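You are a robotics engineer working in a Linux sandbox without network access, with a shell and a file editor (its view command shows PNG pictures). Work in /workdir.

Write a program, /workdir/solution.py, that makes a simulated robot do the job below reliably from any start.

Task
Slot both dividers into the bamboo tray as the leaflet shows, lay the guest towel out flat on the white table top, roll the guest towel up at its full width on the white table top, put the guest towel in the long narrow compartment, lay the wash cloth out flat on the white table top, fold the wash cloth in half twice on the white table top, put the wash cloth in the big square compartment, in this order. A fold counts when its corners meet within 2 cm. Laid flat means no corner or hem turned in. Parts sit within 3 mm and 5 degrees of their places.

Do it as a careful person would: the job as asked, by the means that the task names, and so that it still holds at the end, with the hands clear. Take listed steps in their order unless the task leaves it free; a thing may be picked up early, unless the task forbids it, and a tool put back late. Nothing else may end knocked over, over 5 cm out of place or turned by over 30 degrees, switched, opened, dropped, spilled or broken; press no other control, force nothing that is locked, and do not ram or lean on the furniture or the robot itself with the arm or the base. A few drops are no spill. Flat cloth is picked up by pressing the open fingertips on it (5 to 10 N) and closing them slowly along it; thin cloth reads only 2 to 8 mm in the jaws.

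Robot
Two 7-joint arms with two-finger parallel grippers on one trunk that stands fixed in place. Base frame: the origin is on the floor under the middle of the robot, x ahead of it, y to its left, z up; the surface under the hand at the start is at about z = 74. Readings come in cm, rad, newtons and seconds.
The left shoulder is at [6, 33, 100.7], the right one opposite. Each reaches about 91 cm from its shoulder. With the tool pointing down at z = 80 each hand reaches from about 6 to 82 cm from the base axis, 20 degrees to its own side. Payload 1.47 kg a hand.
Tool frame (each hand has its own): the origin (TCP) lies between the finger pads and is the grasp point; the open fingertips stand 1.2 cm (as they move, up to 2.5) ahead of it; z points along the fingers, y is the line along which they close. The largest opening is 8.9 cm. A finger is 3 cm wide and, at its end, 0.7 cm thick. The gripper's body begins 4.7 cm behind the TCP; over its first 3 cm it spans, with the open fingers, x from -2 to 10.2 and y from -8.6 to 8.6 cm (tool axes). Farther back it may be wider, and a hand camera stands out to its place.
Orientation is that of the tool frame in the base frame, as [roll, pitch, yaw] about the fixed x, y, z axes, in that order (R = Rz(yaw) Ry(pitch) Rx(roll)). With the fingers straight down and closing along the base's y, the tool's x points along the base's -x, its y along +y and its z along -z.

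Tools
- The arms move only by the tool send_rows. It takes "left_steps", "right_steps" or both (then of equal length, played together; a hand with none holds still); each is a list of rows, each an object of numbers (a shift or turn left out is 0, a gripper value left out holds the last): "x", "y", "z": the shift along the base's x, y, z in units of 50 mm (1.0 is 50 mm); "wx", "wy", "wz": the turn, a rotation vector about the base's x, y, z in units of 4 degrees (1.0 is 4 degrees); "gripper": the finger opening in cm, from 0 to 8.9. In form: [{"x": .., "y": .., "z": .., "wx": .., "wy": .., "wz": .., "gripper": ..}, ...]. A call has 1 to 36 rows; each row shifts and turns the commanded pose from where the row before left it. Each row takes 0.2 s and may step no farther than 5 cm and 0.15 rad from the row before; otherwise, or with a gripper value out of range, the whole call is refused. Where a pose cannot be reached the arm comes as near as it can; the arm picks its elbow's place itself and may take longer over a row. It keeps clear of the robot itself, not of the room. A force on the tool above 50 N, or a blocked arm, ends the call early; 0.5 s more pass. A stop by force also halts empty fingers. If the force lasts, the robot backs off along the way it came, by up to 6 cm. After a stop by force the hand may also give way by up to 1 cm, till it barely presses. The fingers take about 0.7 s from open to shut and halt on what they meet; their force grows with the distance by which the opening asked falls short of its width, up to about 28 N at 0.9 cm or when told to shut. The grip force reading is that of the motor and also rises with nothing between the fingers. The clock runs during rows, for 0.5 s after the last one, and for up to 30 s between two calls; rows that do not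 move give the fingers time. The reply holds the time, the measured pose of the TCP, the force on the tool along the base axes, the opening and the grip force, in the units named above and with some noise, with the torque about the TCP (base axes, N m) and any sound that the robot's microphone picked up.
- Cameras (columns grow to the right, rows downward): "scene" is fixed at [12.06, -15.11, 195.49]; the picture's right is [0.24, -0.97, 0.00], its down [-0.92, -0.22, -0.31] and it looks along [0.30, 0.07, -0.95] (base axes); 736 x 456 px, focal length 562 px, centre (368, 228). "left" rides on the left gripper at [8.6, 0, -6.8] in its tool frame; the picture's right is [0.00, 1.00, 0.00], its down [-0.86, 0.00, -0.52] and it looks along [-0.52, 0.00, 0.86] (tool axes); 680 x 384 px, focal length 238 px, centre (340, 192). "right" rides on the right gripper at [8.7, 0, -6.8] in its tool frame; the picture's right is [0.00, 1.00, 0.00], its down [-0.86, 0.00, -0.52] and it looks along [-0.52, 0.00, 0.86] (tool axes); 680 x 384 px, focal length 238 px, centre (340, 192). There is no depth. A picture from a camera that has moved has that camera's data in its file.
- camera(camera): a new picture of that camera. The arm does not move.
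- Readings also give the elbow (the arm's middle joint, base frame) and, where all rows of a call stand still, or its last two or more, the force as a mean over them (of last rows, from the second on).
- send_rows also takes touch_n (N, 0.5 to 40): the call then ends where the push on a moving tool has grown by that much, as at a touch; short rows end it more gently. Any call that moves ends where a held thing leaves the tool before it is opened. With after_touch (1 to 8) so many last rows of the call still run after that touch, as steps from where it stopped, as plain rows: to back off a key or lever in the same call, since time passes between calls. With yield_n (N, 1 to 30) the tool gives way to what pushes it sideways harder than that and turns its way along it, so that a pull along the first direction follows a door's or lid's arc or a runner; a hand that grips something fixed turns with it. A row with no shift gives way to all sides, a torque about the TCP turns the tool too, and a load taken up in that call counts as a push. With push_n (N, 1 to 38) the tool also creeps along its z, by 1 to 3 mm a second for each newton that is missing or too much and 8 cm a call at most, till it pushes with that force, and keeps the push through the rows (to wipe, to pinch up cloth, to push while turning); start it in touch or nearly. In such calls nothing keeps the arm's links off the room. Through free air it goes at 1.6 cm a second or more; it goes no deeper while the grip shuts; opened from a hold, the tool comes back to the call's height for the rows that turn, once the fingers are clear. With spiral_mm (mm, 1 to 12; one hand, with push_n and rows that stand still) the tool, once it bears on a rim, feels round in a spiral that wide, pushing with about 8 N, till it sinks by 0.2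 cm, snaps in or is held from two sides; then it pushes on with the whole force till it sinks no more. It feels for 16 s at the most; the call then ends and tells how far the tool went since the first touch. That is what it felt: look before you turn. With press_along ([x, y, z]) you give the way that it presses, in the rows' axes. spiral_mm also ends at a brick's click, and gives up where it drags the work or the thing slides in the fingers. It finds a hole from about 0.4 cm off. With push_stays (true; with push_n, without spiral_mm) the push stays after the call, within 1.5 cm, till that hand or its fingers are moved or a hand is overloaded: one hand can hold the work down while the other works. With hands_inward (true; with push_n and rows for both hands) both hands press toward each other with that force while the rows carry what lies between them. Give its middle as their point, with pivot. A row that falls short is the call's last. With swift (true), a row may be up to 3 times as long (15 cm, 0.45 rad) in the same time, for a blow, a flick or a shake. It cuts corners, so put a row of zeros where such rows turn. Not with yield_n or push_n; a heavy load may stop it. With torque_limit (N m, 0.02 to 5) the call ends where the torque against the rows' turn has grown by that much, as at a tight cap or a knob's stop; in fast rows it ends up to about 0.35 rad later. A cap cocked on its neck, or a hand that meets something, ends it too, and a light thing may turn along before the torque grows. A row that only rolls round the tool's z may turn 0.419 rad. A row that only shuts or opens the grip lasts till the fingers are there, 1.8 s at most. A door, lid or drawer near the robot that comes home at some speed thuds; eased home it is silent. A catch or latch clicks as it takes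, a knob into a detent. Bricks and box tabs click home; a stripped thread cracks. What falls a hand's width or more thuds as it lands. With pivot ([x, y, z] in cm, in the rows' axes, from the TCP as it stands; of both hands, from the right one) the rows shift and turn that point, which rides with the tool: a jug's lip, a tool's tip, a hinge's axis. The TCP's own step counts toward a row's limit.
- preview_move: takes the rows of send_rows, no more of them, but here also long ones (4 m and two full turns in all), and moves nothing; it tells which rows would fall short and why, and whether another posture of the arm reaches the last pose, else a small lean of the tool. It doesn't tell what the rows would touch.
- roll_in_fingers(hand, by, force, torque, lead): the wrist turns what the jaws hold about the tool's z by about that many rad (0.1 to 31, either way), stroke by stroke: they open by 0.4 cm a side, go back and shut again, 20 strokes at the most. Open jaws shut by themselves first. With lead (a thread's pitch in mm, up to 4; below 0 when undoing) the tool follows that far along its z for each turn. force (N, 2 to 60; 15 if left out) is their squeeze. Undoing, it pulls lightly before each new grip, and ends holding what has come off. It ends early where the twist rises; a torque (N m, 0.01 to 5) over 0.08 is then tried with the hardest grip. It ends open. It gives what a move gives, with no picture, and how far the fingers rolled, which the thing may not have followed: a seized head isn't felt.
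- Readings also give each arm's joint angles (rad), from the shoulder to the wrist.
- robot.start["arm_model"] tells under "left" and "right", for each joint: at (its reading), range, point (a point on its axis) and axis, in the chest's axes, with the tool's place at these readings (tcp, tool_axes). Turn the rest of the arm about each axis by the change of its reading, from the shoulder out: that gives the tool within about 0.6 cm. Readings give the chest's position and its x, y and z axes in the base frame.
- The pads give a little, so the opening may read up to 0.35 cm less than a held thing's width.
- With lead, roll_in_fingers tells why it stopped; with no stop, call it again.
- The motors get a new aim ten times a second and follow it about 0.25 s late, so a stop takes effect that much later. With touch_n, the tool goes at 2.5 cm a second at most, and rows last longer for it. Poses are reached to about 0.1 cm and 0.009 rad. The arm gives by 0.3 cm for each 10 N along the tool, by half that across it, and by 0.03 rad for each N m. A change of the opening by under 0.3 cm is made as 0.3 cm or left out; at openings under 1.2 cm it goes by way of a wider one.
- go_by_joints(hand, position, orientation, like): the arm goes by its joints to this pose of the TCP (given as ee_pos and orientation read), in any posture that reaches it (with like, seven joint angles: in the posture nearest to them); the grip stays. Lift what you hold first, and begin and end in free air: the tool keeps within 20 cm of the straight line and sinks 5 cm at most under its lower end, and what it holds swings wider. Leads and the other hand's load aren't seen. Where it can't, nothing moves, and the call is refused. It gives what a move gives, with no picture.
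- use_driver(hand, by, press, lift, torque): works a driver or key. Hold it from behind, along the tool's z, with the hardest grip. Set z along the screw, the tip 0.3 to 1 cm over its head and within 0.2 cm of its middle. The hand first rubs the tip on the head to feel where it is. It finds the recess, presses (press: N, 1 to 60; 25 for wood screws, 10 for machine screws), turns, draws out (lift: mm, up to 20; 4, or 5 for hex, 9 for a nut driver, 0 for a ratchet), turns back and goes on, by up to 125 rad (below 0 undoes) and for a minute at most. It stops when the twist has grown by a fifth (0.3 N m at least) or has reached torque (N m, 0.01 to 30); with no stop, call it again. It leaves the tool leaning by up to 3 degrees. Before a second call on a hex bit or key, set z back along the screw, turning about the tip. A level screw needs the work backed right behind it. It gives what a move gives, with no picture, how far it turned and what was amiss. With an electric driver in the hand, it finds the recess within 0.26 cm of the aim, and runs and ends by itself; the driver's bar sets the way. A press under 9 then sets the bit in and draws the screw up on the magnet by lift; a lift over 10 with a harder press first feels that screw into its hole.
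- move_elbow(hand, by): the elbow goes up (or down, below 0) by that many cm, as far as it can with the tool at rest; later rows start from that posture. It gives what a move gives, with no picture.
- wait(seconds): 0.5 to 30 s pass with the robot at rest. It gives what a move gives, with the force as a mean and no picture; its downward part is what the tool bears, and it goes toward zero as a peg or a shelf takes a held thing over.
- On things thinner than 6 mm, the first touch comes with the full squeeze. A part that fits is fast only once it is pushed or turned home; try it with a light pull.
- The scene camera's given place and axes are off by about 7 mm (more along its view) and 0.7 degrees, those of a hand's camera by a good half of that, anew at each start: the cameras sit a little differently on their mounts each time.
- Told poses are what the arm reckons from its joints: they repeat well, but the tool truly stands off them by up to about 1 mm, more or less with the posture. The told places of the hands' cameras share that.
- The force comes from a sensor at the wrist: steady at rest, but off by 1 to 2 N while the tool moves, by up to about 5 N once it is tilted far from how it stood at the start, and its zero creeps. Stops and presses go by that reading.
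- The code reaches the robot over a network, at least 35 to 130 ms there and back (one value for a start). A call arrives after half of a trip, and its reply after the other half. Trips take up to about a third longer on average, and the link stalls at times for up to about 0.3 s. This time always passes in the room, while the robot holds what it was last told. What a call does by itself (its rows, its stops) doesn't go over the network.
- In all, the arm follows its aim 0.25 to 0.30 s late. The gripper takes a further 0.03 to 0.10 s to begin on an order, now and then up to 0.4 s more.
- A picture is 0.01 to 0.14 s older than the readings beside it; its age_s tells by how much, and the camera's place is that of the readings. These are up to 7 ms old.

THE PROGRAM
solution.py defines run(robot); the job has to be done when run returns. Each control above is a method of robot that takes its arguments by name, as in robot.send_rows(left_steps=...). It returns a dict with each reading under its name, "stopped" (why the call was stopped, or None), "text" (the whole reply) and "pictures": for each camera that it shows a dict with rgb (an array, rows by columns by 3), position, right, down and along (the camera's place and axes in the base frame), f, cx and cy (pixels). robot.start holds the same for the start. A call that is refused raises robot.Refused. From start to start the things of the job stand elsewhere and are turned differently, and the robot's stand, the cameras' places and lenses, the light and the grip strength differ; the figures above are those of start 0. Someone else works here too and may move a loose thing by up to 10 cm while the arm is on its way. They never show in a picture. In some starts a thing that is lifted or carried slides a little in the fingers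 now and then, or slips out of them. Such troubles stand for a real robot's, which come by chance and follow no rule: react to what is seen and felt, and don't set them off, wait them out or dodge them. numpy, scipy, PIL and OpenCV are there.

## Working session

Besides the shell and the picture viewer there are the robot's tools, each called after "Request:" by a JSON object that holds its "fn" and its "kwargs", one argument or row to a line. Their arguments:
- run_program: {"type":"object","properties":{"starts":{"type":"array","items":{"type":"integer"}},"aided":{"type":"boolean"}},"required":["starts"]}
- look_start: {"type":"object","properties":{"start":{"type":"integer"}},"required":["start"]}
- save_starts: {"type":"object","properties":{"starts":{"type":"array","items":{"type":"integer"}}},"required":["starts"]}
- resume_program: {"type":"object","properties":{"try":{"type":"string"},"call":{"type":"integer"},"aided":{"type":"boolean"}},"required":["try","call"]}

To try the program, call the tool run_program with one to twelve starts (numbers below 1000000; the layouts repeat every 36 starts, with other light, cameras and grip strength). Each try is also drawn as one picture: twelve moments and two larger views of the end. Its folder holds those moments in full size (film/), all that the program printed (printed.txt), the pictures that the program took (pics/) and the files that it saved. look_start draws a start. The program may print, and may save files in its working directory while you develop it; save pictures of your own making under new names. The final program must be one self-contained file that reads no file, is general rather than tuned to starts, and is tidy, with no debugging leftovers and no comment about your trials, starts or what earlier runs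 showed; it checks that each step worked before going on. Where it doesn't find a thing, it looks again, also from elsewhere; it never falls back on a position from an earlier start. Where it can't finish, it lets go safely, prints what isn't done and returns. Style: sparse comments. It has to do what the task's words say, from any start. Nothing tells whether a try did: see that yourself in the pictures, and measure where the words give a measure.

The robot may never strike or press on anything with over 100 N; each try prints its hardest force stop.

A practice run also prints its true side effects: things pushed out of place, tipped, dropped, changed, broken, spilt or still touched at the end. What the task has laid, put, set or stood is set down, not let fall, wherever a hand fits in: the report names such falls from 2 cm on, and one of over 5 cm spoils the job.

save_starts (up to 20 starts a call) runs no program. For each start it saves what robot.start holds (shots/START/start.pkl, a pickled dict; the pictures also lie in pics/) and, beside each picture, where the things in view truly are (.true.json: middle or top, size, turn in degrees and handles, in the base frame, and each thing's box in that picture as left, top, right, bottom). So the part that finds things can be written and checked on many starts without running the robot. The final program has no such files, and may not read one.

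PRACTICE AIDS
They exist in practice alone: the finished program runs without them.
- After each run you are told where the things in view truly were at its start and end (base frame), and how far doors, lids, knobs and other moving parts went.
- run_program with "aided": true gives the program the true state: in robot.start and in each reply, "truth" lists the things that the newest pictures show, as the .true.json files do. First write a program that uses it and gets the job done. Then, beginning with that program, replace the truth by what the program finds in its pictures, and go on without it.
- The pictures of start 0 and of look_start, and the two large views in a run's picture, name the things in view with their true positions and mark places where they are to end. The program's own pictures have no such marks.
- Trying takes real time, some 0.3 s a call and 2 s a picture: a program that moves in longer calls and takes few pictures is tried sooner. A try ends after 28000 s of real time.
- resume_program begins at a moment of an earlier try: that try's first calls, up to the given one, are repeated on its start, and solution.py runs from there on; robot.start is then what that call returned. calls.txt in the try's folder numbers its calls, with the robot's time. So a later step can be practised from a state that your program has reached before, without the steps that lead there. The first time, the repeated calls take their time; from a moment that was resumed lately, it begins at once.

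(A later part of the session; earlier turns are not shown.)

View /workdir/dev/a.png

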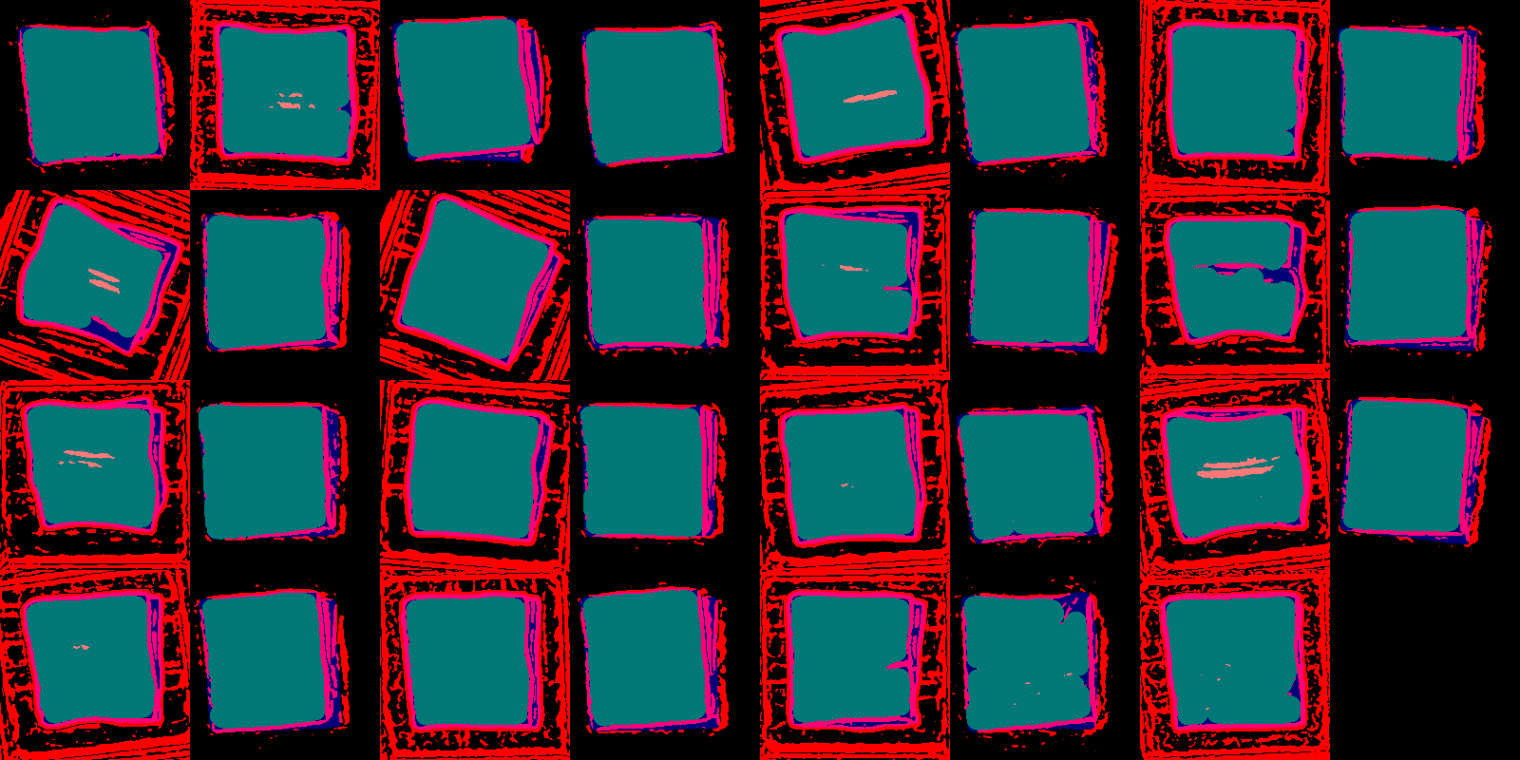

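```bash
cd /workdir; ls; ls src dev; wc -l src/*.py; cat src/wash.py
```

```text
dev
log.txt
pics
runs
shots
solution.py
src
start0
dev:
__pycache__
a.png
b.png
build.py
cloth_v1.py
clothlog.py
drv_flat.py
drv_full.py
drv_wood.py
dv.py
ed.py
f1.py
f1chk.py
f1pics.py
folds.py
hooks.py
lg.sh
m0.png
m1.png
m2.png
midarc.py
midchk.py
midchk2.py
mont.py
off.py
pad2.py
pad3.py
pad4.py
padchk.py
padsum.py
rows.py
sheet.py
sm.py
src_055
src_059
src_061
src_066
t_div.py
t_flat.py
t_pinch.py
t_wood.py
tab.py
vs.py
x_fold.py
x_pad.py
x_roll.py
x_sec.py
x_stow.py
x_two.py

src:
__pycache__
bench.py
cloth.py
core.py
main.py
sight.py
towel.py
wash.py
wood.py
  239 src/bench.py
  575 src/cloth.py
  257 src/core.py
   21 src/main.py
  333 src/sight.py
  146 src/towel.py
   96 src/wash.py
  319 src/wood.py
 1986 total
from towel import *

# ---------------------------------------------------------------- the wash cloth

SQUARE = vec(5.05, -6.5, 0), vec(19.5, 20.0)


class WashCloth(Cloth):
    def __init__(self, bench):
        super().__init__(bench, YELLOW, vec(27.6, 27.6), "wash cloth")

    def raise_edge(self, shape, track, sides, bite, tilt, draw):
        """Lift the edge at the track's start half way over, drawing the cloth back by `draw` first."""
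        begin = self.scoop(shape, track, sides, bite, tilt) - draw
        self.stroke(track, {h: (0, t) for h, t in sides.items()},
                    [(begin + draw, 1.5, 0, 0), (begin + 0.8, 3.5, 0, 0), (begin + 3.6, 7, 0, 0),
                     (track.length - draw - 11 - bite, 9, -0.1, 0)], 8)
        self.check_hold(*sides)

    def lay_edge(self, track, goals, bite, height):
        """Bring the held edge down so that it ends at these (s, t)."""
        spots, lean = {h: (s - bite, t) for h, (s, t) in goals.items()}, -0.4
        self.stroke(track, spots, [(-6.3, 7.5, lean * 0.7, 0), (-2.1, 4.5, lean, 0), (0, height, lean, 0)], 8)
        self.check_hold(*spots)
        self.unhand(track, spots, 0, height, lean, 4.5)
        self.place = track.point(np.mean([s for s, _ in goals.values()]) - 7)

    def first_fold(self, shape):
        """Near hem onto far hem, a little to the right: the second fold moves the inner layer's corner the other way."""
        b, track, sides, bite = self.b, shape.track(AHEAD), {"left": 10.5, "right": -10.5}, 3.5
        draw = max(track.length - track.s_at(max(b.near + 17.5, 51)), 0.5)
        self.raise_edge(shape, track, sides, bite, 0.1, draw)
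        b.send({h: [{}] for h in HANDS})
        seen = Shape.of(b.see("right"), self.kind, LYING, Grid.around(track.point(track.length - draw), 24, 0.15))
        if not seen or seen.area < 100:
            raise Slipped(self.name)
        ends = dict(zip(sides, seen.far_edge(track, list(sides.values())) + vec(-0.3, 0.2)))
        across = Track(track.origin, track.v)
        shift = np.clip(seen.ends(across, 2.5 - ends["right"])[0] - shape.ends(across, -2.5)[0], -3, 3)
        self.lay_edge(track, {h: (ends[h], t + shift - 1.2) for h, t in sides.items()}, bite, 1.4)
        grid = Grid.around(self.look().middle, 22, 0.15)
        shape = Shape.of(self.view, self.kind, TABLE + 0.7, grid)
        track = shape.track(AHEAD)
        even = abs(track.length - 13.7) < 0.7 and abs(track.breadth - 28.2) < 0.8 and max(shape.gaps(track)) < 1.5
        return shape if even and shape.smooth(self.view) else None

    def second_fold(self, shape):
        """The left end onto the right one, held near its loose corners."""
        track, side, bite = shape.track(-LEFTWARD), 4.2, 3.5
        self.b.rest("right")
        self.raise_edge(shape, track, {"left": side}, bite, 0.14, 0)
        self.lay_edge(track, {"left": (shape.ends(track, side)[1] + 1.15, side)}, bite, 1.9)
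        self.b.rest("left")
        self.view = self.b.look_down("right", self.place, 30, 0.9)
        return self.tidy(TABLE)

    def tidy(self, base):
        """Its outline in the last view, if it is square and its top layer ends close to the lower ones."""
        shape = Shape.of(self.view, self.kind, base + 1.6, Grid.around(self.place, 17, 0.1))
        top = shape and shape.top_face(self.view)
        if not top:
            return None
        track = shape.track(LEFTWARD)
        across = Track(track.origin, track.v)
        whole, upper = shape.ends(track, -4), top.ends(track, -3.5)
        short = math.hypot(upper[0] - whole[0], top.ends(across, -4)[0] - shape.ends(across, -3)[0])
        self.measures = vec(np.ptp(whole), np.ptp(upper), upper[0] - whole[0], short, track.breadth, shape.gaps(track)[0], top.area)
        good = (np.ptp(whole) + np.ptp(upper) < 27.9 and short < 2.4 and abs(track.breadth - 14) < 1.1
                and shape.gaps(track)[0] < 1.5 and top.area > 105)
        return shape if good else None

    def shape_up(self, shape):
        """Fold it twice. Returns its outline, or None if its corners do not meet."""
        shape = self.first_fold(shape)
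        return shape and self.attempt(self.second_fold, shape)

    def stow(self, shape):
        """Pinch a ridge through all its layers, lower it so that the hems trail, and press the ridge out again."""
        b, track = self.b, shape.track(LEFTWARD)
        line, spot = Track(track.point(track.length / 2), track.v), (1.5, 1.0)
        yaw = b.yaw("right", line.origin, angle(line.v), math.pi)

        def over(s, z):
            u = heading(angle(line.u) + wrap(b.tray.yaw - angle(line.u), math.pi / 2))
            tip = at(Track(b.tray.point(SQUARE[0])[:2], u).point(spot[0] + 0.5 + s, spot[1]), FLOOR + z)
            return self.reaching("right", tip, yaw + wrap(angle(u) - angle(line.u)), way=perp(u))

        if not self.pinch({"right": Pinch(line.point(*spot), line.u)}, {"right": yaw}, 8.0, 6, push=8):
            raise Missed(self.name)
        width, height = b.width("right"), self.tip("right")[2] - TABLE
        self.stroke(line, {"right": spot}, [(0, 3, 0, 0), (0, 18, 0, 0)], 8)
        self.over_tray(lambda: over(-8, 18))
        b.go({"right": [over(*p) for p in ((-8, 18), (-8, 8.5), (-5, 6.5), (-1.5, 3.5), (0, height + 0.3))]}, 8)
        b.send({"right": [{}] + [{"gripper": float(g)} for g in np.linspace(width, 8.5, 8)[1:]] + [{}]}, push_n=8)
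        b.go({"right": moved(b.pose("right"), dz=8)}, 10)
        return self.in_tray(*SQUARE, 2.0) is not None and self.tidy(FLOOR) is not None
```

```bash
cd /workdir; cat src/cloth.py; cat src/main.py; cat dev/pad3.py dev/pad2.py
```

```text
from wood import *

# ---------------------------------------------------------------- cloth, as seen

LYING = TABLE + 0.35
AHEAD, LEFTWARD = vec(1, 0), vec(0, 1)


class Corner:
    def __init__(self, index, xy, sides, runs):
        self.index, self.xy, self.sides, self.runs = index, xy, sides, runs
        self.inward = unit(sides[0] + sides[1])
        self.angle = math.acos(np.clip(sides[0] @ sides[1], -1, 1))
        self.quality = math.exp(-((self.angle - 1.45) / 0.6) ** 2) * (0.4 + 0.06 * sum(min(r, 5) for r in runs))


class Track:
    """A line on the table: s runs along it and t to its left."""

    def __init__(self, origin, u, length=0.0, breadth=0.0):
        self.origin, self.u, self.v, self.length, self.breadth = origin, u, perp(u), length, breadth

    def point(self, s, t=0.0):
        return self.origin + self.u * s + self.v * t

    def local(self, xy):
        return (xy - self.origin) @ np.array([self.u, self.v]).T

    def s_at(self, x):
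        return (x - self.origin[0]) / self.u[0]


class Shape:
    """The outline of a cloth on the table."""

    STEP = 0.25

    def __init__(self, grid, mask, z):
        self.grid, self.mask, self.z = grid, mask, z
        self.area, self.middle = grid.area(mask), grid.xy[mask].mean(0)
        ring = max(cv2.findContours(mask.astype(np.uint8), cv2.RETR_EXTERNAL, cv2.CHAIN_APPROX_NONE)[0], key=len)[:, 0]
        ring = ndimage.gaussian_filter1d(grid.xy[ring[:, 1], ring[:, 0]], 1.5, axis=0, mode="wrap")
        ring = np.vstack([ring, ring[:1]])
        s = np.r_[0, np.cumsum(np.linalg.norm(np.diff(ring, axis=0), axis=1))]
        t = np.arange(0, s[-1], self.STEP)
        self.ring = np.stack([np.interp(t, s, ring[:, k]) for k in (0, 1)], 1)
        if cv2.contourArea(self.ring.astype(np.float32), True) < 0:
            self.ring = self.ring[::-1]
        self.corners = self.find_corners()

    @classmethod
    def of(cls, view, kind, z=LYING, grid=Grid((18, -90), (108, 85), 0.2)):
        mask = view.kinds(grid.points(z)) == kind
        pieces = grid.pieces(ndimage.binary_fill_holes(grid.opened(grid.closed(mask, 1.0), 0.6)), 30)
        return cls(grid, pieces[0], z) if pieces else None

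    def stretch(self, start, count):
        return self.ring[(start + np.sign(count) * np.arange(abs(count) + 1)) % len(self.ring)]

    def find_corners(self):
        ahead, behind = (np.roll(self.ring, k, 0) - self.ring for k in (-12, 12))
        bend = (np.arctan2(behind[:, 1], behind[:, 0]) - np.arctan2(ahead[:, 1], ahead[:, 0])) % (2 * math.pi)
        corners = []
        for i in np.flatnonzero((bend < 2.3) & (bend == ndimage.minimum_filter1d(bend, 25, mode="wrap"))):
            sides, runs = [], []
            for way in (1, -1):
                line = self.stretch(i, way * 170)
                side = unit(line[14] - line[3])
                bent = [np.abs((line[3:k] - line[3]) @ perp(unit(line[k] - line[3]))).max() > 0.25 + 0.008 * k
                        for k in range(8, 170, 4)]
                sides.append(side)
                runs.append(1.0 + (bent + [True]).index(True))
            corners.append(Corner(i, self.ring[i], sides, runs))
        return corners

    def bulge(self, a, b):
        """How far the outline from corner a on to corner b strays from a straight line."""
        line = self.stretch(a.index, (b.index - a.index) % len(self.ring))
        return float(np.abs((line - a.xy) @ perp(unit(b.xy - a.xy))).max())

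    def core(self):
        return self.grid.xy[self.mask][self.depth()[self.mask].argmax()]

    def track(self, about):
        """The middle line of the rectangle that fits it best, running roughly along `about`."""
        yaw = self.grid.rectangle(self.mask)[3]
        axes = Track(self.middle, heading(angle(about) + wrap(yaw - angle(about), math.pi / 2)))
        low, high = np.percentile(axes.local(self.ring), (6, 94), axis=0)
        return Track(axes.point(low[0], (low[1] + high[1]) / 2), axes.u, *(high - low))

    def ends(self, track, t):
        """Where it begins and ends along the track at this side offset."""
        s, side = track.local(self.ring).T
        s = s[np.abs(side - t) < max(1.5, np.abs(side - t).min() + 0.3)]
        middle = (s.min() + s.max()) / 2
        return float(np.median(s[s <= middle])), float(np.median(s[s >= middle]))

    def far_edge(self, track, sides):
        """Where the straight line that most of its far edge follows meets these side offsets."""
        s, side = track.local(self.ring).T
        ts = [t for t in np.arange(min(sides), max(sides), 0.7) if np.abs(side - t).min() < 0.5]
        slope, offset = stats.siegelslopes([s[np.abs(side - t) < 0.5].max() for t in ts], ts)
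        return [offset + slope * t for t in sides]

    def steps(self, view):
        """Where the shading shows the edge of a layer."""
        light = cv2.GaussianBlur(sample(view.light, project(view.pic, self.grid.points(self.z))), (0, 0), 1)
        return np.hypot(*np.gradient(light, self.grid.step)) > 0.13

    def depth(self):
        return ndimage.distance_transform_edt(self.mask) * self.grid.step

    def smooth(self, view):
        return self.grid.area(self.steps(view) & (self.depth() > 2)) < 3

    def top_face(self, view):
        """The largest part of it that no edge of a layer crosses."""
        pieces = self.grid.pieces(self.grid.opened(self.mask & ~self.steps(view), 2.0), 30)
        return Shape(self.grid, ndimage.binary_fill_holes(pieces[0]), self.z) if pieces else None

    def gaps(self, track):
        """How far the outline stays from each corner of its rectangle."""
        return [np.linalg.norm(self.ring - track.point(s, t * track.breadth), axis=1).min()
                for s in (0, track.length) for t in (-0.5, 0.5)]


# ---------------------------------------------------------------- cloth, as handled

class Pinch:
    """Where the jaws close on a cloth, and the line along which they do."""

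    def __init__(self, xy, across, corner=None, tilt=0.0):
        self.xy, self.across, self.corner, self.lean = xy, across, corner, across * tilt


Hold = collections.namedtuple("Hold", "score lean hem pinches yaws")


class Cloth:
    def __init__(self, bench, kind, size, name):
        self.b, self.kind, self.size, self.name = bench, kind, size, name
        self.place = self.view = self.line = None
        self.yaws, self.twist = {}, 2.6

    @property
    def home(self):
        return vec(self.b.front + 13, self.b.lane + 16)

    # -- looking

    def outline(self, view):
        return Shape.of(view, self.kind, LYING, Grid((self.b.near - 0.5, -90), (108, 85), 0.2))

    def look(self):
        b = self.b
        for _ in range(4):
            if self.place is None:
                self.place = self.search()
            if self.place[0] < b.front + 25 and self.place[1] < b.lane + 25:
                hand, other, yaw = "right", "left", 1.4
            else:
                hand, other, yaw = "left", "right", 0.0
            P = b.aimed(hand, self.place, yaw)
            b.travel({hand: P, other: b.rest_pose(other)}, 92)
            b.unwind(hand, P)
            b.unwind("left", b.pose("left"))
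            self.view = b.look(hand, P)
            shape = self.outline(self.view)
            if shape and norm(shape.middle - self.place) < 8:
                self.place = shape.middle
                return shape
            self.place = shape.middle if shape else None
        raise Failed(f"the {self.name} was lost from sight")

    def corners(self, shape):
        return [corner for corner in shape.corners if corner.xy[0] > self.b.near + 0.6]

    def search(self):
        for hand, other in (HANDS, HANDS[::-1]):
            self.b.rest(other)
            for view in self.b.overviews(hand):
                shape = self.outline(view)
                if shape:
                    return shape.middle
        raise Failed(f"the {self.name} was not found")

    # -- fingertips

    def tip(self, hand):
        p, R = self.b.tool(hand)
        return p + R[:, 2] * tip_reach(self.b.grip[hand])

    def reaching(self, hand, tip, yaw, lean=(0, 0), grip=0, way=None, most=1.5):
        """The pose with the fingertips at `tip`, leaning along `way` as far as the reach demands."""
        b = self.b
        away = unit((tip - b.arms[hand].shoulder)[:2])
        way = away if way is None else way * np.sign(way @ away)
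        poses = []
        for extra in np.arange(0, most, 0.03):
            tilt = np.asarray(lean) + way * extra
            poses.append(pose(tip - down(yaw, tilt)[:, 2] * tip_reach(grip), yaw, tilt, grip))
            if b.slack(hand, poses[-1]) > 1.2:
                break
        return max(poses, key=lambda P: b.slack(hand, P))

    def pinch_pose(self, hand, pinch, yaw, height=0.0, grip=6.0):
        return self.reaching(hand, at(pinch.xy, TABLE + height), yaw, pinch.lean, grip, perp(pinch.across), 0.9)

    def pinch(self, pinches, yaws, grip=6.0, hover=5.0, shift=(0, 0), push=6):
        """Down till the fingertips touch, and shut them along the cloth while the hand moves by `shift`."""
        b = self.b
        above = {h: self.pinch_pose(h, p, yaws[h], hover, grip) for h, p in pinches.items()}
        b.travel(above, 90)
        if any(norm(b.pose(h)[:3] - P[:3]) > 1.5 for h, P in above.items()):
            self.twist = max(self.twist - 0.4, 1.8)
            return False
        for hand, pinch in pinches.items():
            b.move({hand: self.pinch_pose(hand, pinch, yaws[hand], -0.5, grip)}, touch_n=push / 2)
        if max(self.tip(h)[2] for h in pinches) > TABLE + hover - 1.5:
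            return False
        closing = [{"gripper": float(g), "x": shift[0] / 30, "y": shift[1] / 30} for g in np.linspace(grip, 0, 7)[1:]]
        stop = b.send({h: [{"gripper": grip}] * 2 + closing + [{}] for h in pinches}, push_n=push)
        self.yaws = dict(yaws)
        return self.holding(*pinches) and "force" not in (stop or "") and max(map(b.width, pinches)) < grip - 1.5

    def holding(self, *hands):
        return all(self.b.width(h) > 0.12 for h in hands)

    def release(self, hands, opening=5.0):
        b = self.b
        b.go({h: b.letting_go(h, opening) for h in hands}, 14)

    def stroke(self, track, spots, stations, speed, sideways=True):
        """Take the fingertips through stations (s, height, lean, opening), each hand offset by its (s, t)."""
        way, most = (track.v, 0.5) if sideways else (None, 1.0)
        self.b.go({h: [self.reaching(h, at(track.point(s + ds, t), TABLE + z), self.yaws[h], track.u * lean, grip, way, most)
                       for s, z, lean, grip in stations] for h, (ds, t) in spots.items()}, speed)

    def check_hold(self, *hands):
        if not self.holding(*hands):
            raise Slipped(self.name)

    def let_go(self, track, spots, s, z, lean, opening):
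        """Open a little and draw the fingers out from under the layer they held."""
        out = -np.sign(lean)
        self.stroke(track, spots, [(s, z, lean, opening)] * 2 + [(s + 2.2 * out, z + 0.6, lean, opening)], 6)
        self.stroke(track, spots, [(s + 3.5 * out, z + 2, lean / 2, opening), (s + 3 * out, 8, 0, 3)], 12)

    def outward(self, track, spots):
        """Yaws that close the jaws along the track, with the cameras away from each other."""
        return {h: self.b.yaw(h, track.point(*spot), angle(track.v * spot[1]) if len(spots) > 1 else angle(track.v),
                              2 * math.pi / (3 - len(spots))) for h, spot in spots.items()}

    def scoop(self, shape, track, sides, bite, tilt):
        """One finger holds the cloth `bite` from its edge while the other sweeps the edge up against it."""
        edges = {h: shape.ends(track, t)[0] for h, t in sides.items()}
        room = min(track.point(edges[h], t)[0] for h, t in sides.items()) - self.b.near
        grip = bite + (np.clip(room - 1.4, 0.6, 1.5) if track.u[0] > 0.7 else 1.5)
        spots = {h: (edges[h] + bite - grip / 2, t) for h, t in sides.items()}
        pinches = {h: Pinch(track.point(*spot), track.u, tilt=tilt) for h, spot in spots.items()}
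        if not self.pinch(pinches, self.outward(track, spots), grip, shift=(track.u * grip / 2).tolist()):
            raise Missed(self.name)
        return np.mean([s for s, _ in spots.values()]) + grip / 2

    def unhand(self, track, spots, s, z, lean, opening=4.0, way=((2.5, 1.5), (4, 5))):
        """Let a scooped edge fall forward: the upper finger opens, then the lower one slides out from under it."""
        def jaws(ds, dz, gap):
            return s + ds - gap / 2 * math.cos(lean), z + dz - gap / 2 * math.sin(lean), lean, gap

        rise = max(0.8 + lean * 2, 0)
        self.stroke(track, spots, [jaws(0, 0, 1.3), jaws(0, rise, opening), jaws(0, rise, opening)], 4)
        self.stroke(track, spots, [jaws(ds, dz, opening) for ds, dz in way] + [(s + 2, 9, 0, opening)], 8)

    def slide(self, shape, goal, swing=0.0):
        """Draw the heap across the table with the left hand, turning it by `swing`."""
        b = self.b
        spot = shape.core()
        yaw = b.bearing("left", spot) + 0.2
        if self.pinch({"left": Pinch(spot, perp(heading(yaw)))}, {"left": yaw}):
            end = goal + (turn(UP * swing) @ at(spot - shape.middle, 0))[:2]
            b.go({"left": [self.reaching("left", at(spot + (end - spot) * t, TABLE + 1.5), yaw + swing * t)
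                           for t in np.linspace(0, 1, 6)]}, 12)
            self.place = goal
        self.release(["left"])

    def shake_out(self, shape, layered):
        """Hang it from one hand, by its top layer or by a corner, and lay it out across the lane."""
        b = self.b
        b.rest("right")
        corner = max(self.corners(shape), key=lambda c: c.quality - 0.02 * norm(c.xy - self.home), default=None)
        if layered or not corner:
            pinch, grip, push = Pinch(shape.core(), perp(heading(shape.grid.rectangle(shape.mask)[3]))), 3.5, 3
        else:
            pinch, grip, push = Pinch(corner.xy + corner.inward * 2, corner.inward), 6.0, 6
        yaw = b.yaw("left", pinch.xy, angle(perp(pinch.across)), math.pi)
        if not self.pinch({"left": pinch}, {"left": yaw}, grip, 8, push=push):
            raise Slipped(self.name)
        height, end = 0.95 * norm(self.size), vec(b.front + 8, b.lane + 4)
        way = [at(pinch.xy, 8), at(self.home, height * 0.6), at(end + LEFTWARD * 0.85 * height, height),
               at(end + LEFTWARD * 0.5 * height, 0.5 * height), at(end + LEFTWARD * 5, 4), at(end, 1.5)]
        b.go({"left": [self.reaching("left", p + UP * TABLE, yaw) for p in way]}, 14)
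        self.release(["left"])
        self.place = end + LEFTWARD * 0.4 * height

    def retrieve(self, shape):
        """Lift the cloth out of the tray, or from beside it, and bring it to the lane."""
        b = self.b
        b.rest("left")
        view = b.look_down("right", shape.middle, 36)
        if not b.track_tray(view):
            b.refind_tray()
        shape = Shape.of(view, self.kind, TABLE + 2.5) or shape
< truncated lines 313-354 >
...e.bulge(first, second)
            hem = (bulge < 0.8 and abs(span - self.size[0] + 0.4) < 1.4
                   and all(abs(c.angle - 1.62) < 0.22 for c in (first, second)))
            score = first.quality + second.quality + 0.01 * span + hem
            if bulge < 1.5 and span > 0.8 * self.size[0]:
                inward = perp(along)
                pinches = [Pinch(c.xy + inward * 1.5 + along * s * 2.0, inward, c) for c, s in ((first, 1), (second, -1))]
                score += 0.4 + 0.6 * (abs(span - self.size[0]) < 3)
            else:
                pinches = [Pinch(c.xy + c.inward * 2.0, c.inward, c) for c in (first, second)]
            score -= sum(0.35 * (norm(c.xy - xy) < 5) for c in (first, second) for xy in avoid)
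            score -= sum(self.crowded(p.xy, 4.5) for p in pinches)
            for order in (pinches, pinches[::-1]):
                swing = wrap(math.pi / 2 - angle(order[0].xy - order[1].xy))
                if abs(swing) > 1.65:
                    continue
                cost, yaws = self.stance(order, swing)
                pair = {h: Pinch(p.xy, perp(heading(yaws[h])), p.corner) for h, p in zip(HANDS, order)}
                poses = {h: self.pinch_pose(h, p, yaws[h], 5) for h, p in pair.items()}
                lean = max(norm(P[4:6]) + (b.slack(h, P) < 0.5) for h, P in poses.items())
                if cost < 3:
                    options.append(Hold(score - cost - 0.15 * abs(swing) - lean - 0.5 * (lean > 0.5), lean, hem, pair, yaws))
        return sorted(options, key=lambda o: -o.score)

    def stance(self, pinches, swing):
        """Yaws that close along the pinches' lines as nearly as the wrists and the other hand allow, and their cost."""
        b, choices = self.b, []
        for hand, pinch, other in zip(HANDS, pinches, pinches[::-1]):
            choices.append([])
            for side, skew in itertools.product((1, -1), (0, 0.35, -0.35, 0.7, -0.7)):
                yaw = b.yaw(hand, pinch.xy, angle(pinch.across) + side * math.pi / 2 + skew)
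                if max(abs(yaw - b.bearing(hand, pinch.xy)), abs(yaw + swing - b.bearing(hand, vec(50, 15)))) < self.twist:
                    choices[-1].append((0.6 * skew ** 2 + 0.05 * (1 + heading(yaw) @ unit(other.xy - pinch.xy)), yaw))
        for (cost, left), (more, right) in sorted(itertools.product(*choices), key=lambda c: c[0][0] + c[1][0]):
            if b.clearance([p.xy for p in pinches], (left, right)) > 0.5:
                return cost + more, {"left": left, "right": right}
        return math.inf, {h: 0.0 for h in HANDS}

    def foreign(self, xy):
        """Which of these places show something other than this cloth or the bare table."""
        return np.isin(self.view.kinds(np.insert(xy, 2, LYING, -1)), (*WOOD, GREEN + YELLOW - self.kind))

    def crowded(self, xy, radius):
        return self.foreign(xy + np.array([heading(a) * radius for a in np.arange(0, 6.2, 0.2)])).mean() > 0.1

    def take(self, pinches, yaws):
        if not self.pinch(pinches, yaws):
            return False
        self.line = math.pi / 2 + wrap(angle(self.tip("left") - self.tip("right")) - math.pi / 2)
        self.b.go({h: self.reaching(h, self.tip(h) + UP * 4, yaws[h]) for h in HANDS}, 10)
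        return self.holding(*HANDS)

    def span(self):
        return norm((self.tip("left") - self.tip("right"))[:2])

    def carry(self, stations, span=None, speed=16):
        """Move both held corners, side by side, so that the point between them passes these (x, y, height)."""
        state = vec(*(self.tip("left") + self.tip("right")) / 2, self.span(), self.line)
        paths = {h: [] for h in HANDS}
        for x, y, z in stations:
            goal = vec(x, y, TABLE + z, span or state[3], math.pi / 2)
            count = int(max(norm((goal - state)[:3]) / 6, abs(goal[4] - state[4]) / 0.25)) + 1
            for s in np.linspace(state, goal, count + 1)[1:]:
                for hand, side in zip(HANDS, (0.5, -0.5)):
                    tip = s[:3] + at(heading(s[4]), 0) * side * s[3]
                    paths[hand].append(self.reaching(hand, tip, self.yaws[hand] + s[4] - self.line))
            state = goal
        self.yaws = {h: yaw + math.pi / 2 - self.line for h, yaw in self.yaws.items()}
        self.line = math.pi / 2
        self.b.go(paths, speed)

    def pull_taut(self, most):
        b = self.b
        out = at(unit((self.tip("left") - self.tip("right"))[:2]), 0) * max(most - self.span(), 0.2) / 2
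        b.move({"left": moved(b.pose("left"), *out), "right": moved(b.pose("right"), *-out)}, 5, touch_n=3)
        self.check_hold(*HANDS)
        return self.span() - 0.4

    def lay(self, span, toward):
        """Let the hanging cloth touch down and draw it out along the lane."""
        b = self.b
        y = b.lane + max(span + 4, self.size[0]) / 2
        drop = min(self.size.prod() / (span + 4), self.size[1]) - 4
        start, end = (b.front + drop + 8, max(b.front + 3, b.near + 7.3)) if toward else (b.front - 6, b.front + drop + 2)
        self.carry([(start, y, drop + 1)], span)
        self.carry([(end + (6 if toward else -6), y, 4), (end, y, 1.0 if toward else 1.5)], span, 12)
        self.place = vec(b.front + drop / 2 + 2, y)

    def set_down(self):
        """Lower whatever is still held onto the lane, let go and draw back."""
        b = self.b
        for hand in sorted(HANDS, key=b.width):
            tip, yaw = self.tip(hand), b.pose(hand)[3]
            try:
                if b.grip[hand] < 5 and self.holding(hand) and tip[2] > TABLE + 6:
                    self.place = vec(b.front + 17, b.lane + 15)
                    over, end = at(self.place + AHEAD * 5, tip[2]), at(self.place - AHEAD * 4, TABLE + 1.5)
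                    b.go({hand: [self.reaching(hand, p, yaw, grip=b.grip[hand]) for p in (over, (over + end) / 2, end)]}, 12)
            except (Slipped, Blocked):
                pass
            b.withdraw(hand, max(b.width(hand) + 1, 5))

    def is_flat(self, shape):
        track = shape.track(AHEAD)
        scale = vec(track.breadth, track.length) / self.size
        return (shape.area > 0.96 * self.size.prod() and max(shape.gaps(track)) < 1.4
                and scale.min() > 0.968 * max(scale.max(), 1))

    def well_placed(self, shape):
        b, track = self.b, shape.track(AHEAD)
        return (abs(track.u[1]) < 0.22 and shape.ring[:, 0].min() > b.near + 1.8 and track.origin[0] < b.front + 10
                and abs(shape.middle[1] - b.lane - 15) < 6
                and self.foreign(shape.ring + (shape.ring - shape.middle) * 0.06).mean() < 0.01)

    def spread(self, hold, toward):
        """Lift the cloth by two corners, pull it taut and lay it down. Returns where the corners were let go."""
        home = self.home
        if not self.take(hold.pinches, hold.yaws):
            raise Slipped(self.name)
        if self.size[0] == self.size[1] and not hold.hem:
            self.carry([(*home, 3)])
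            self.place = home
            if self.pull_taut(self.size[1] + 2) > self.size[1]:
                self.carry([(*home, 1)])
                return self.drop()
        self.carry([(*home + vec(0, 3), self.size[1])])
        self.lay(self.pull_taut(norm(self.size) + 2), toward)
        return self.drop()

    def drop(self):
        places = [self.tip(h)[:2] for h in HANDS]
        self.release(HANDS)
        return places

    def flatten(self, other=None, layered=False):
        """Lay it down by one end and then by the other until it lies flat in the lane."""
        b = self.b
        toward, avoid, best, stale, slides = False, [], 0, 0, 0
        for _ in range(30):
            shape = self.look()
            b.widen_lane(self.view, 2.5)
            flat, share = self.is_flat(shape), shape.area / self.size.prod()
            if flat and self.well_placed(shape):
                return shape
            if other and self.in_lane(other.kind):
                other.park()
                shape = self.look()
            stale, best = (0, share) if share > best + 0.06 else (stale + 1, best)
            holds, tried, avoid = self.grips(shape, [] if flat else avoid), avoid, []
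            if share > 0.9 and shape.track(AHEAD).breadth > self.size[0] + 6:
                holds = [hold for hold in holds if hold.hem]
            awkward = not holds or holds[0].lean > 0.5
            slides = slides + 1 if awkward and norm(shape.middle - self.home) > 6 and slides < 2 else 0
            try:
                if shape.middle[1] < b.lane - 4:
                    self.retrieve(shape)
                elif slides:
                    self.slide(shape, self.home)
                elif awkward or layered and share < 0.6 or stale > (2 if share < 0.6 else 6):
                    by_top, layered, best = layered or stale > 2 and share < 0.3, False, 0
                    self.shake_out(shape, by_top)
                else:
                    toward, layered = holds[0].hem and (flat or not toward), False
                    avoid = tried + [p.xy for p in holds[0].pinches.values()]
                    avoid = self.spread(holds[0], toward)
            except (Slipped, Blocked):
                self.set_down()
        raise Failed(f"the {self.name} does not lie flat")

    # -- putting away

    def over_tray(self, hover):
        """With the cloth in the right hand, go to `hover()` and see where the tray is now."""
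        b = self.b
        for _ in range(3):
            b.go({"right": b.within_reach("right", hover())}, 16)
            b.send({"right": [{}]})
            self.check_hold("right")
            if b.track_tray(b.see("right")):
                return
            b.refind_tray()
        raise Failed("the tray was lost from sight")

    def in_tray(self, middle, size, height):
        """The cloth's extent along the tray's axes if it lies within that compartment."""
        b = self.b
        self.place = b.tray.point(middle)[:2]
        self.view = b.look_down("right", self.place, 32)
        b.track_tray(self.view)
        shape = Shape.of(self.view, self.kind, FLOOR + height)
        if shape:
            local = (shape.ring - b.tray.point(middle)[:2]) @ b.tray.R[:2, :2]
            if np.all(np.abs(local) < size / 2 + 0.7):
                return np.ptp(np.percentile(local, (4, 96), axis=0), axis=0)
        return None

    def attempt(self, step, shape, *args):
        """Do a step, and again from a fresh look if its pinch missed and left the cloth as it was."""
        before = shape.track(AHEAD)
        for _ in range(3):
            try:
                return step(shape, *args)
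            except Missed:
                self.set_down()
            self.look()
            shape = Shape.of(self.view, self.kind, shape.z)
            after = shape.track(before.u)
            change = max(abs(after.length - before.length), abs(after.breadth - before.breadth))
            if change > 1 or abs(after.u[1]) > 0.4 or shape.middle[1] < self.b.lane:
                break
        raise Slipped(self.name)

    def run(self, other=None):
        for attempt in range(6):
            shape = self.flatten(other, attempt > 0)
            try:
                shape = self.shape_up(shape)
                if shape and self.attempt(self.stow, shape):
                    return
            except (Slipped, Blocked):
                self.set_down()
        raise Failed(f"the {self.name} is not in its compartment as it should be")
from wash import *

# ---------------------------------------------------------------- the job


def run(robot):
    bench = Bench(robot)
    towel, wash = Towel(bench), WashCloth(bench)
    steps = [("looking over the table", bench.survey),
             ("slotting the long divider", Slotter(bench, LONG, "long divider").run),
             ("slotting the short divider", Slotter(bench, SHORT, "short divider").run),
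             ("clearing a place for the towel", lambda: (bench.find_lane(), wash.park())),
             ("laying out, rolling and stowing the guest towel", lambda: towel.run(wash)),
             ("laying out, folding and stowing the wash cloth", wash.run)]
    try:
        while steps:
            steps[0][1]()
            steps.pop(0)
    except (Failed, Slipped, Blocked, robot.Refused) as reason:
        print(f"Stopped: {reason}. Not done: " + "; ".join(name for name, _ in steps))
    bench.finish()
from pad2 import *
def rim(sh,view,track,t,thr):
    """distance from the outline's start along track to the innermost layer edge"""
    start=sh.ends(track,t)[0]; s=np.arange(-1,5.5,.1)
    lines=np.array([[at(track.point(start+k,t+j),sh.z) for k in s] for j in np.linspace(-.7,.7,7)])
    light=sample(view.light,project(view.pic,lines)).mean(0)
    g=np.gradient(light,.1); g=np.abs(g-ndimage.median_filter(g,21,mode='nearest'))
    idx=np.flatnonzero((g>thr)&(g==ndimage.maximum_filter1d(g,5))&(s<4)&(s>0))
    return start,(s[idx[-1]] if len(idx) else 0.0)
rows=[]
for n,d,v,sh in load(['065','066','067']):
    tr=sh.track(LEFTWARD); ac=Track(tr.point(0,-tr.breadth/2),tr.v); thr=float(sys.argv[1])
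    a,ds=rim(sh,v,tr,-tr.breadth/2+2.8,thr); b_,dt=rim(sh,v,ac,-4.0,thr)
    a2=sh.ends(tr,-tr.breadth/2+2.8)[0]
    loc=tr.local(d['stack'][:,:2]); loc-=loc.min(0); m=distance.pdist(loc).max()
    notch=sh.gaps(tr)[0]
    rows.append((m,f"{n} {'T' if d['base']>74.1 else ' '} {m:.1f} s{loc[:,0]} t{loc[:,1]} | ds {ds:.1f} ({ds-loc[3,0]:.1f}) dt {dt:.1f} ({dt-loc[3,1]:.1f}) gap {notch:.1f} {tr.length:.1f}x{tr.breadth:.1f} a{sh.area:.0f}"))
for m,r in sorted(rows):
    if m<3.3: print(r)
import sys,glob,pickle,re; sys.path[:0]=['/workdir/src','/workdir/dev']
from wash import *
from dv import grid as mosaic
np.set_printoptions(precision=1,suppress=True,linewidth=200,floatmode='fixed',sign=' ')
def load(pats):
    for f in sorted(g for p in pats for g in glob.glob(f'/workdir/runs/{p}_start*/m*.pkl')):
        d=pickle.load(open(f,'rb'))
        if d.get('stack') is None or 'base' not in d: continue
        v=View(d['top'],d['white'],d['mount']); sh=Shape.of(v,YELLOW,d['base']+1.6,Grid.around(d['place'],17,.1))
        if sh: yield f.split('runs/')[1].replace('_start',' ')[:-4],d,v,sh
if __name__=='__main__':
    ims=[]
    for n,d,v,sh in load(['067']):
        tr=sh.track(LEFTWARD); k=20
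        S,Tt=np.meshgrid(np.arange(9,-2,-1/k),np.arange(-9,2,1/k)); P=np.dstack([tr.origin[0]+S*tr.u[0]+Tt*tr.v[0],tr.origin[1]+S*tr.u[1]+Tt*tr.v[1],S*0+sh.z+.4])
        l=sample(v.light,project(v.pic,P)); l=np.clip(170+(l-np.median(l[100:,:120]))*330,0,255).astype(np.uint8); im=np.dstack([l]*3)
        st=d['stack']; cam=v.pic['position']; q=cam+(st-cam)*((sh.z+.4-cam[2])/(st[:,2:]-cam[2]))
        for (s,t),col in zip(tr.local(q[:,:2]),((255,0,0),(0,200,0),(0,0,255),(255,0,255))): cv2.circle(im,(int((9-s)*k),int((t+9)*k)),2,col,-1)
        cv2.putText(im,n[4:]+' %.1f'%distance.pdist(st[:,:2]).max(),(3,214),0,.5,(255,0,0),1); ims.append(im)
    mosaic(ims,7,220)
```

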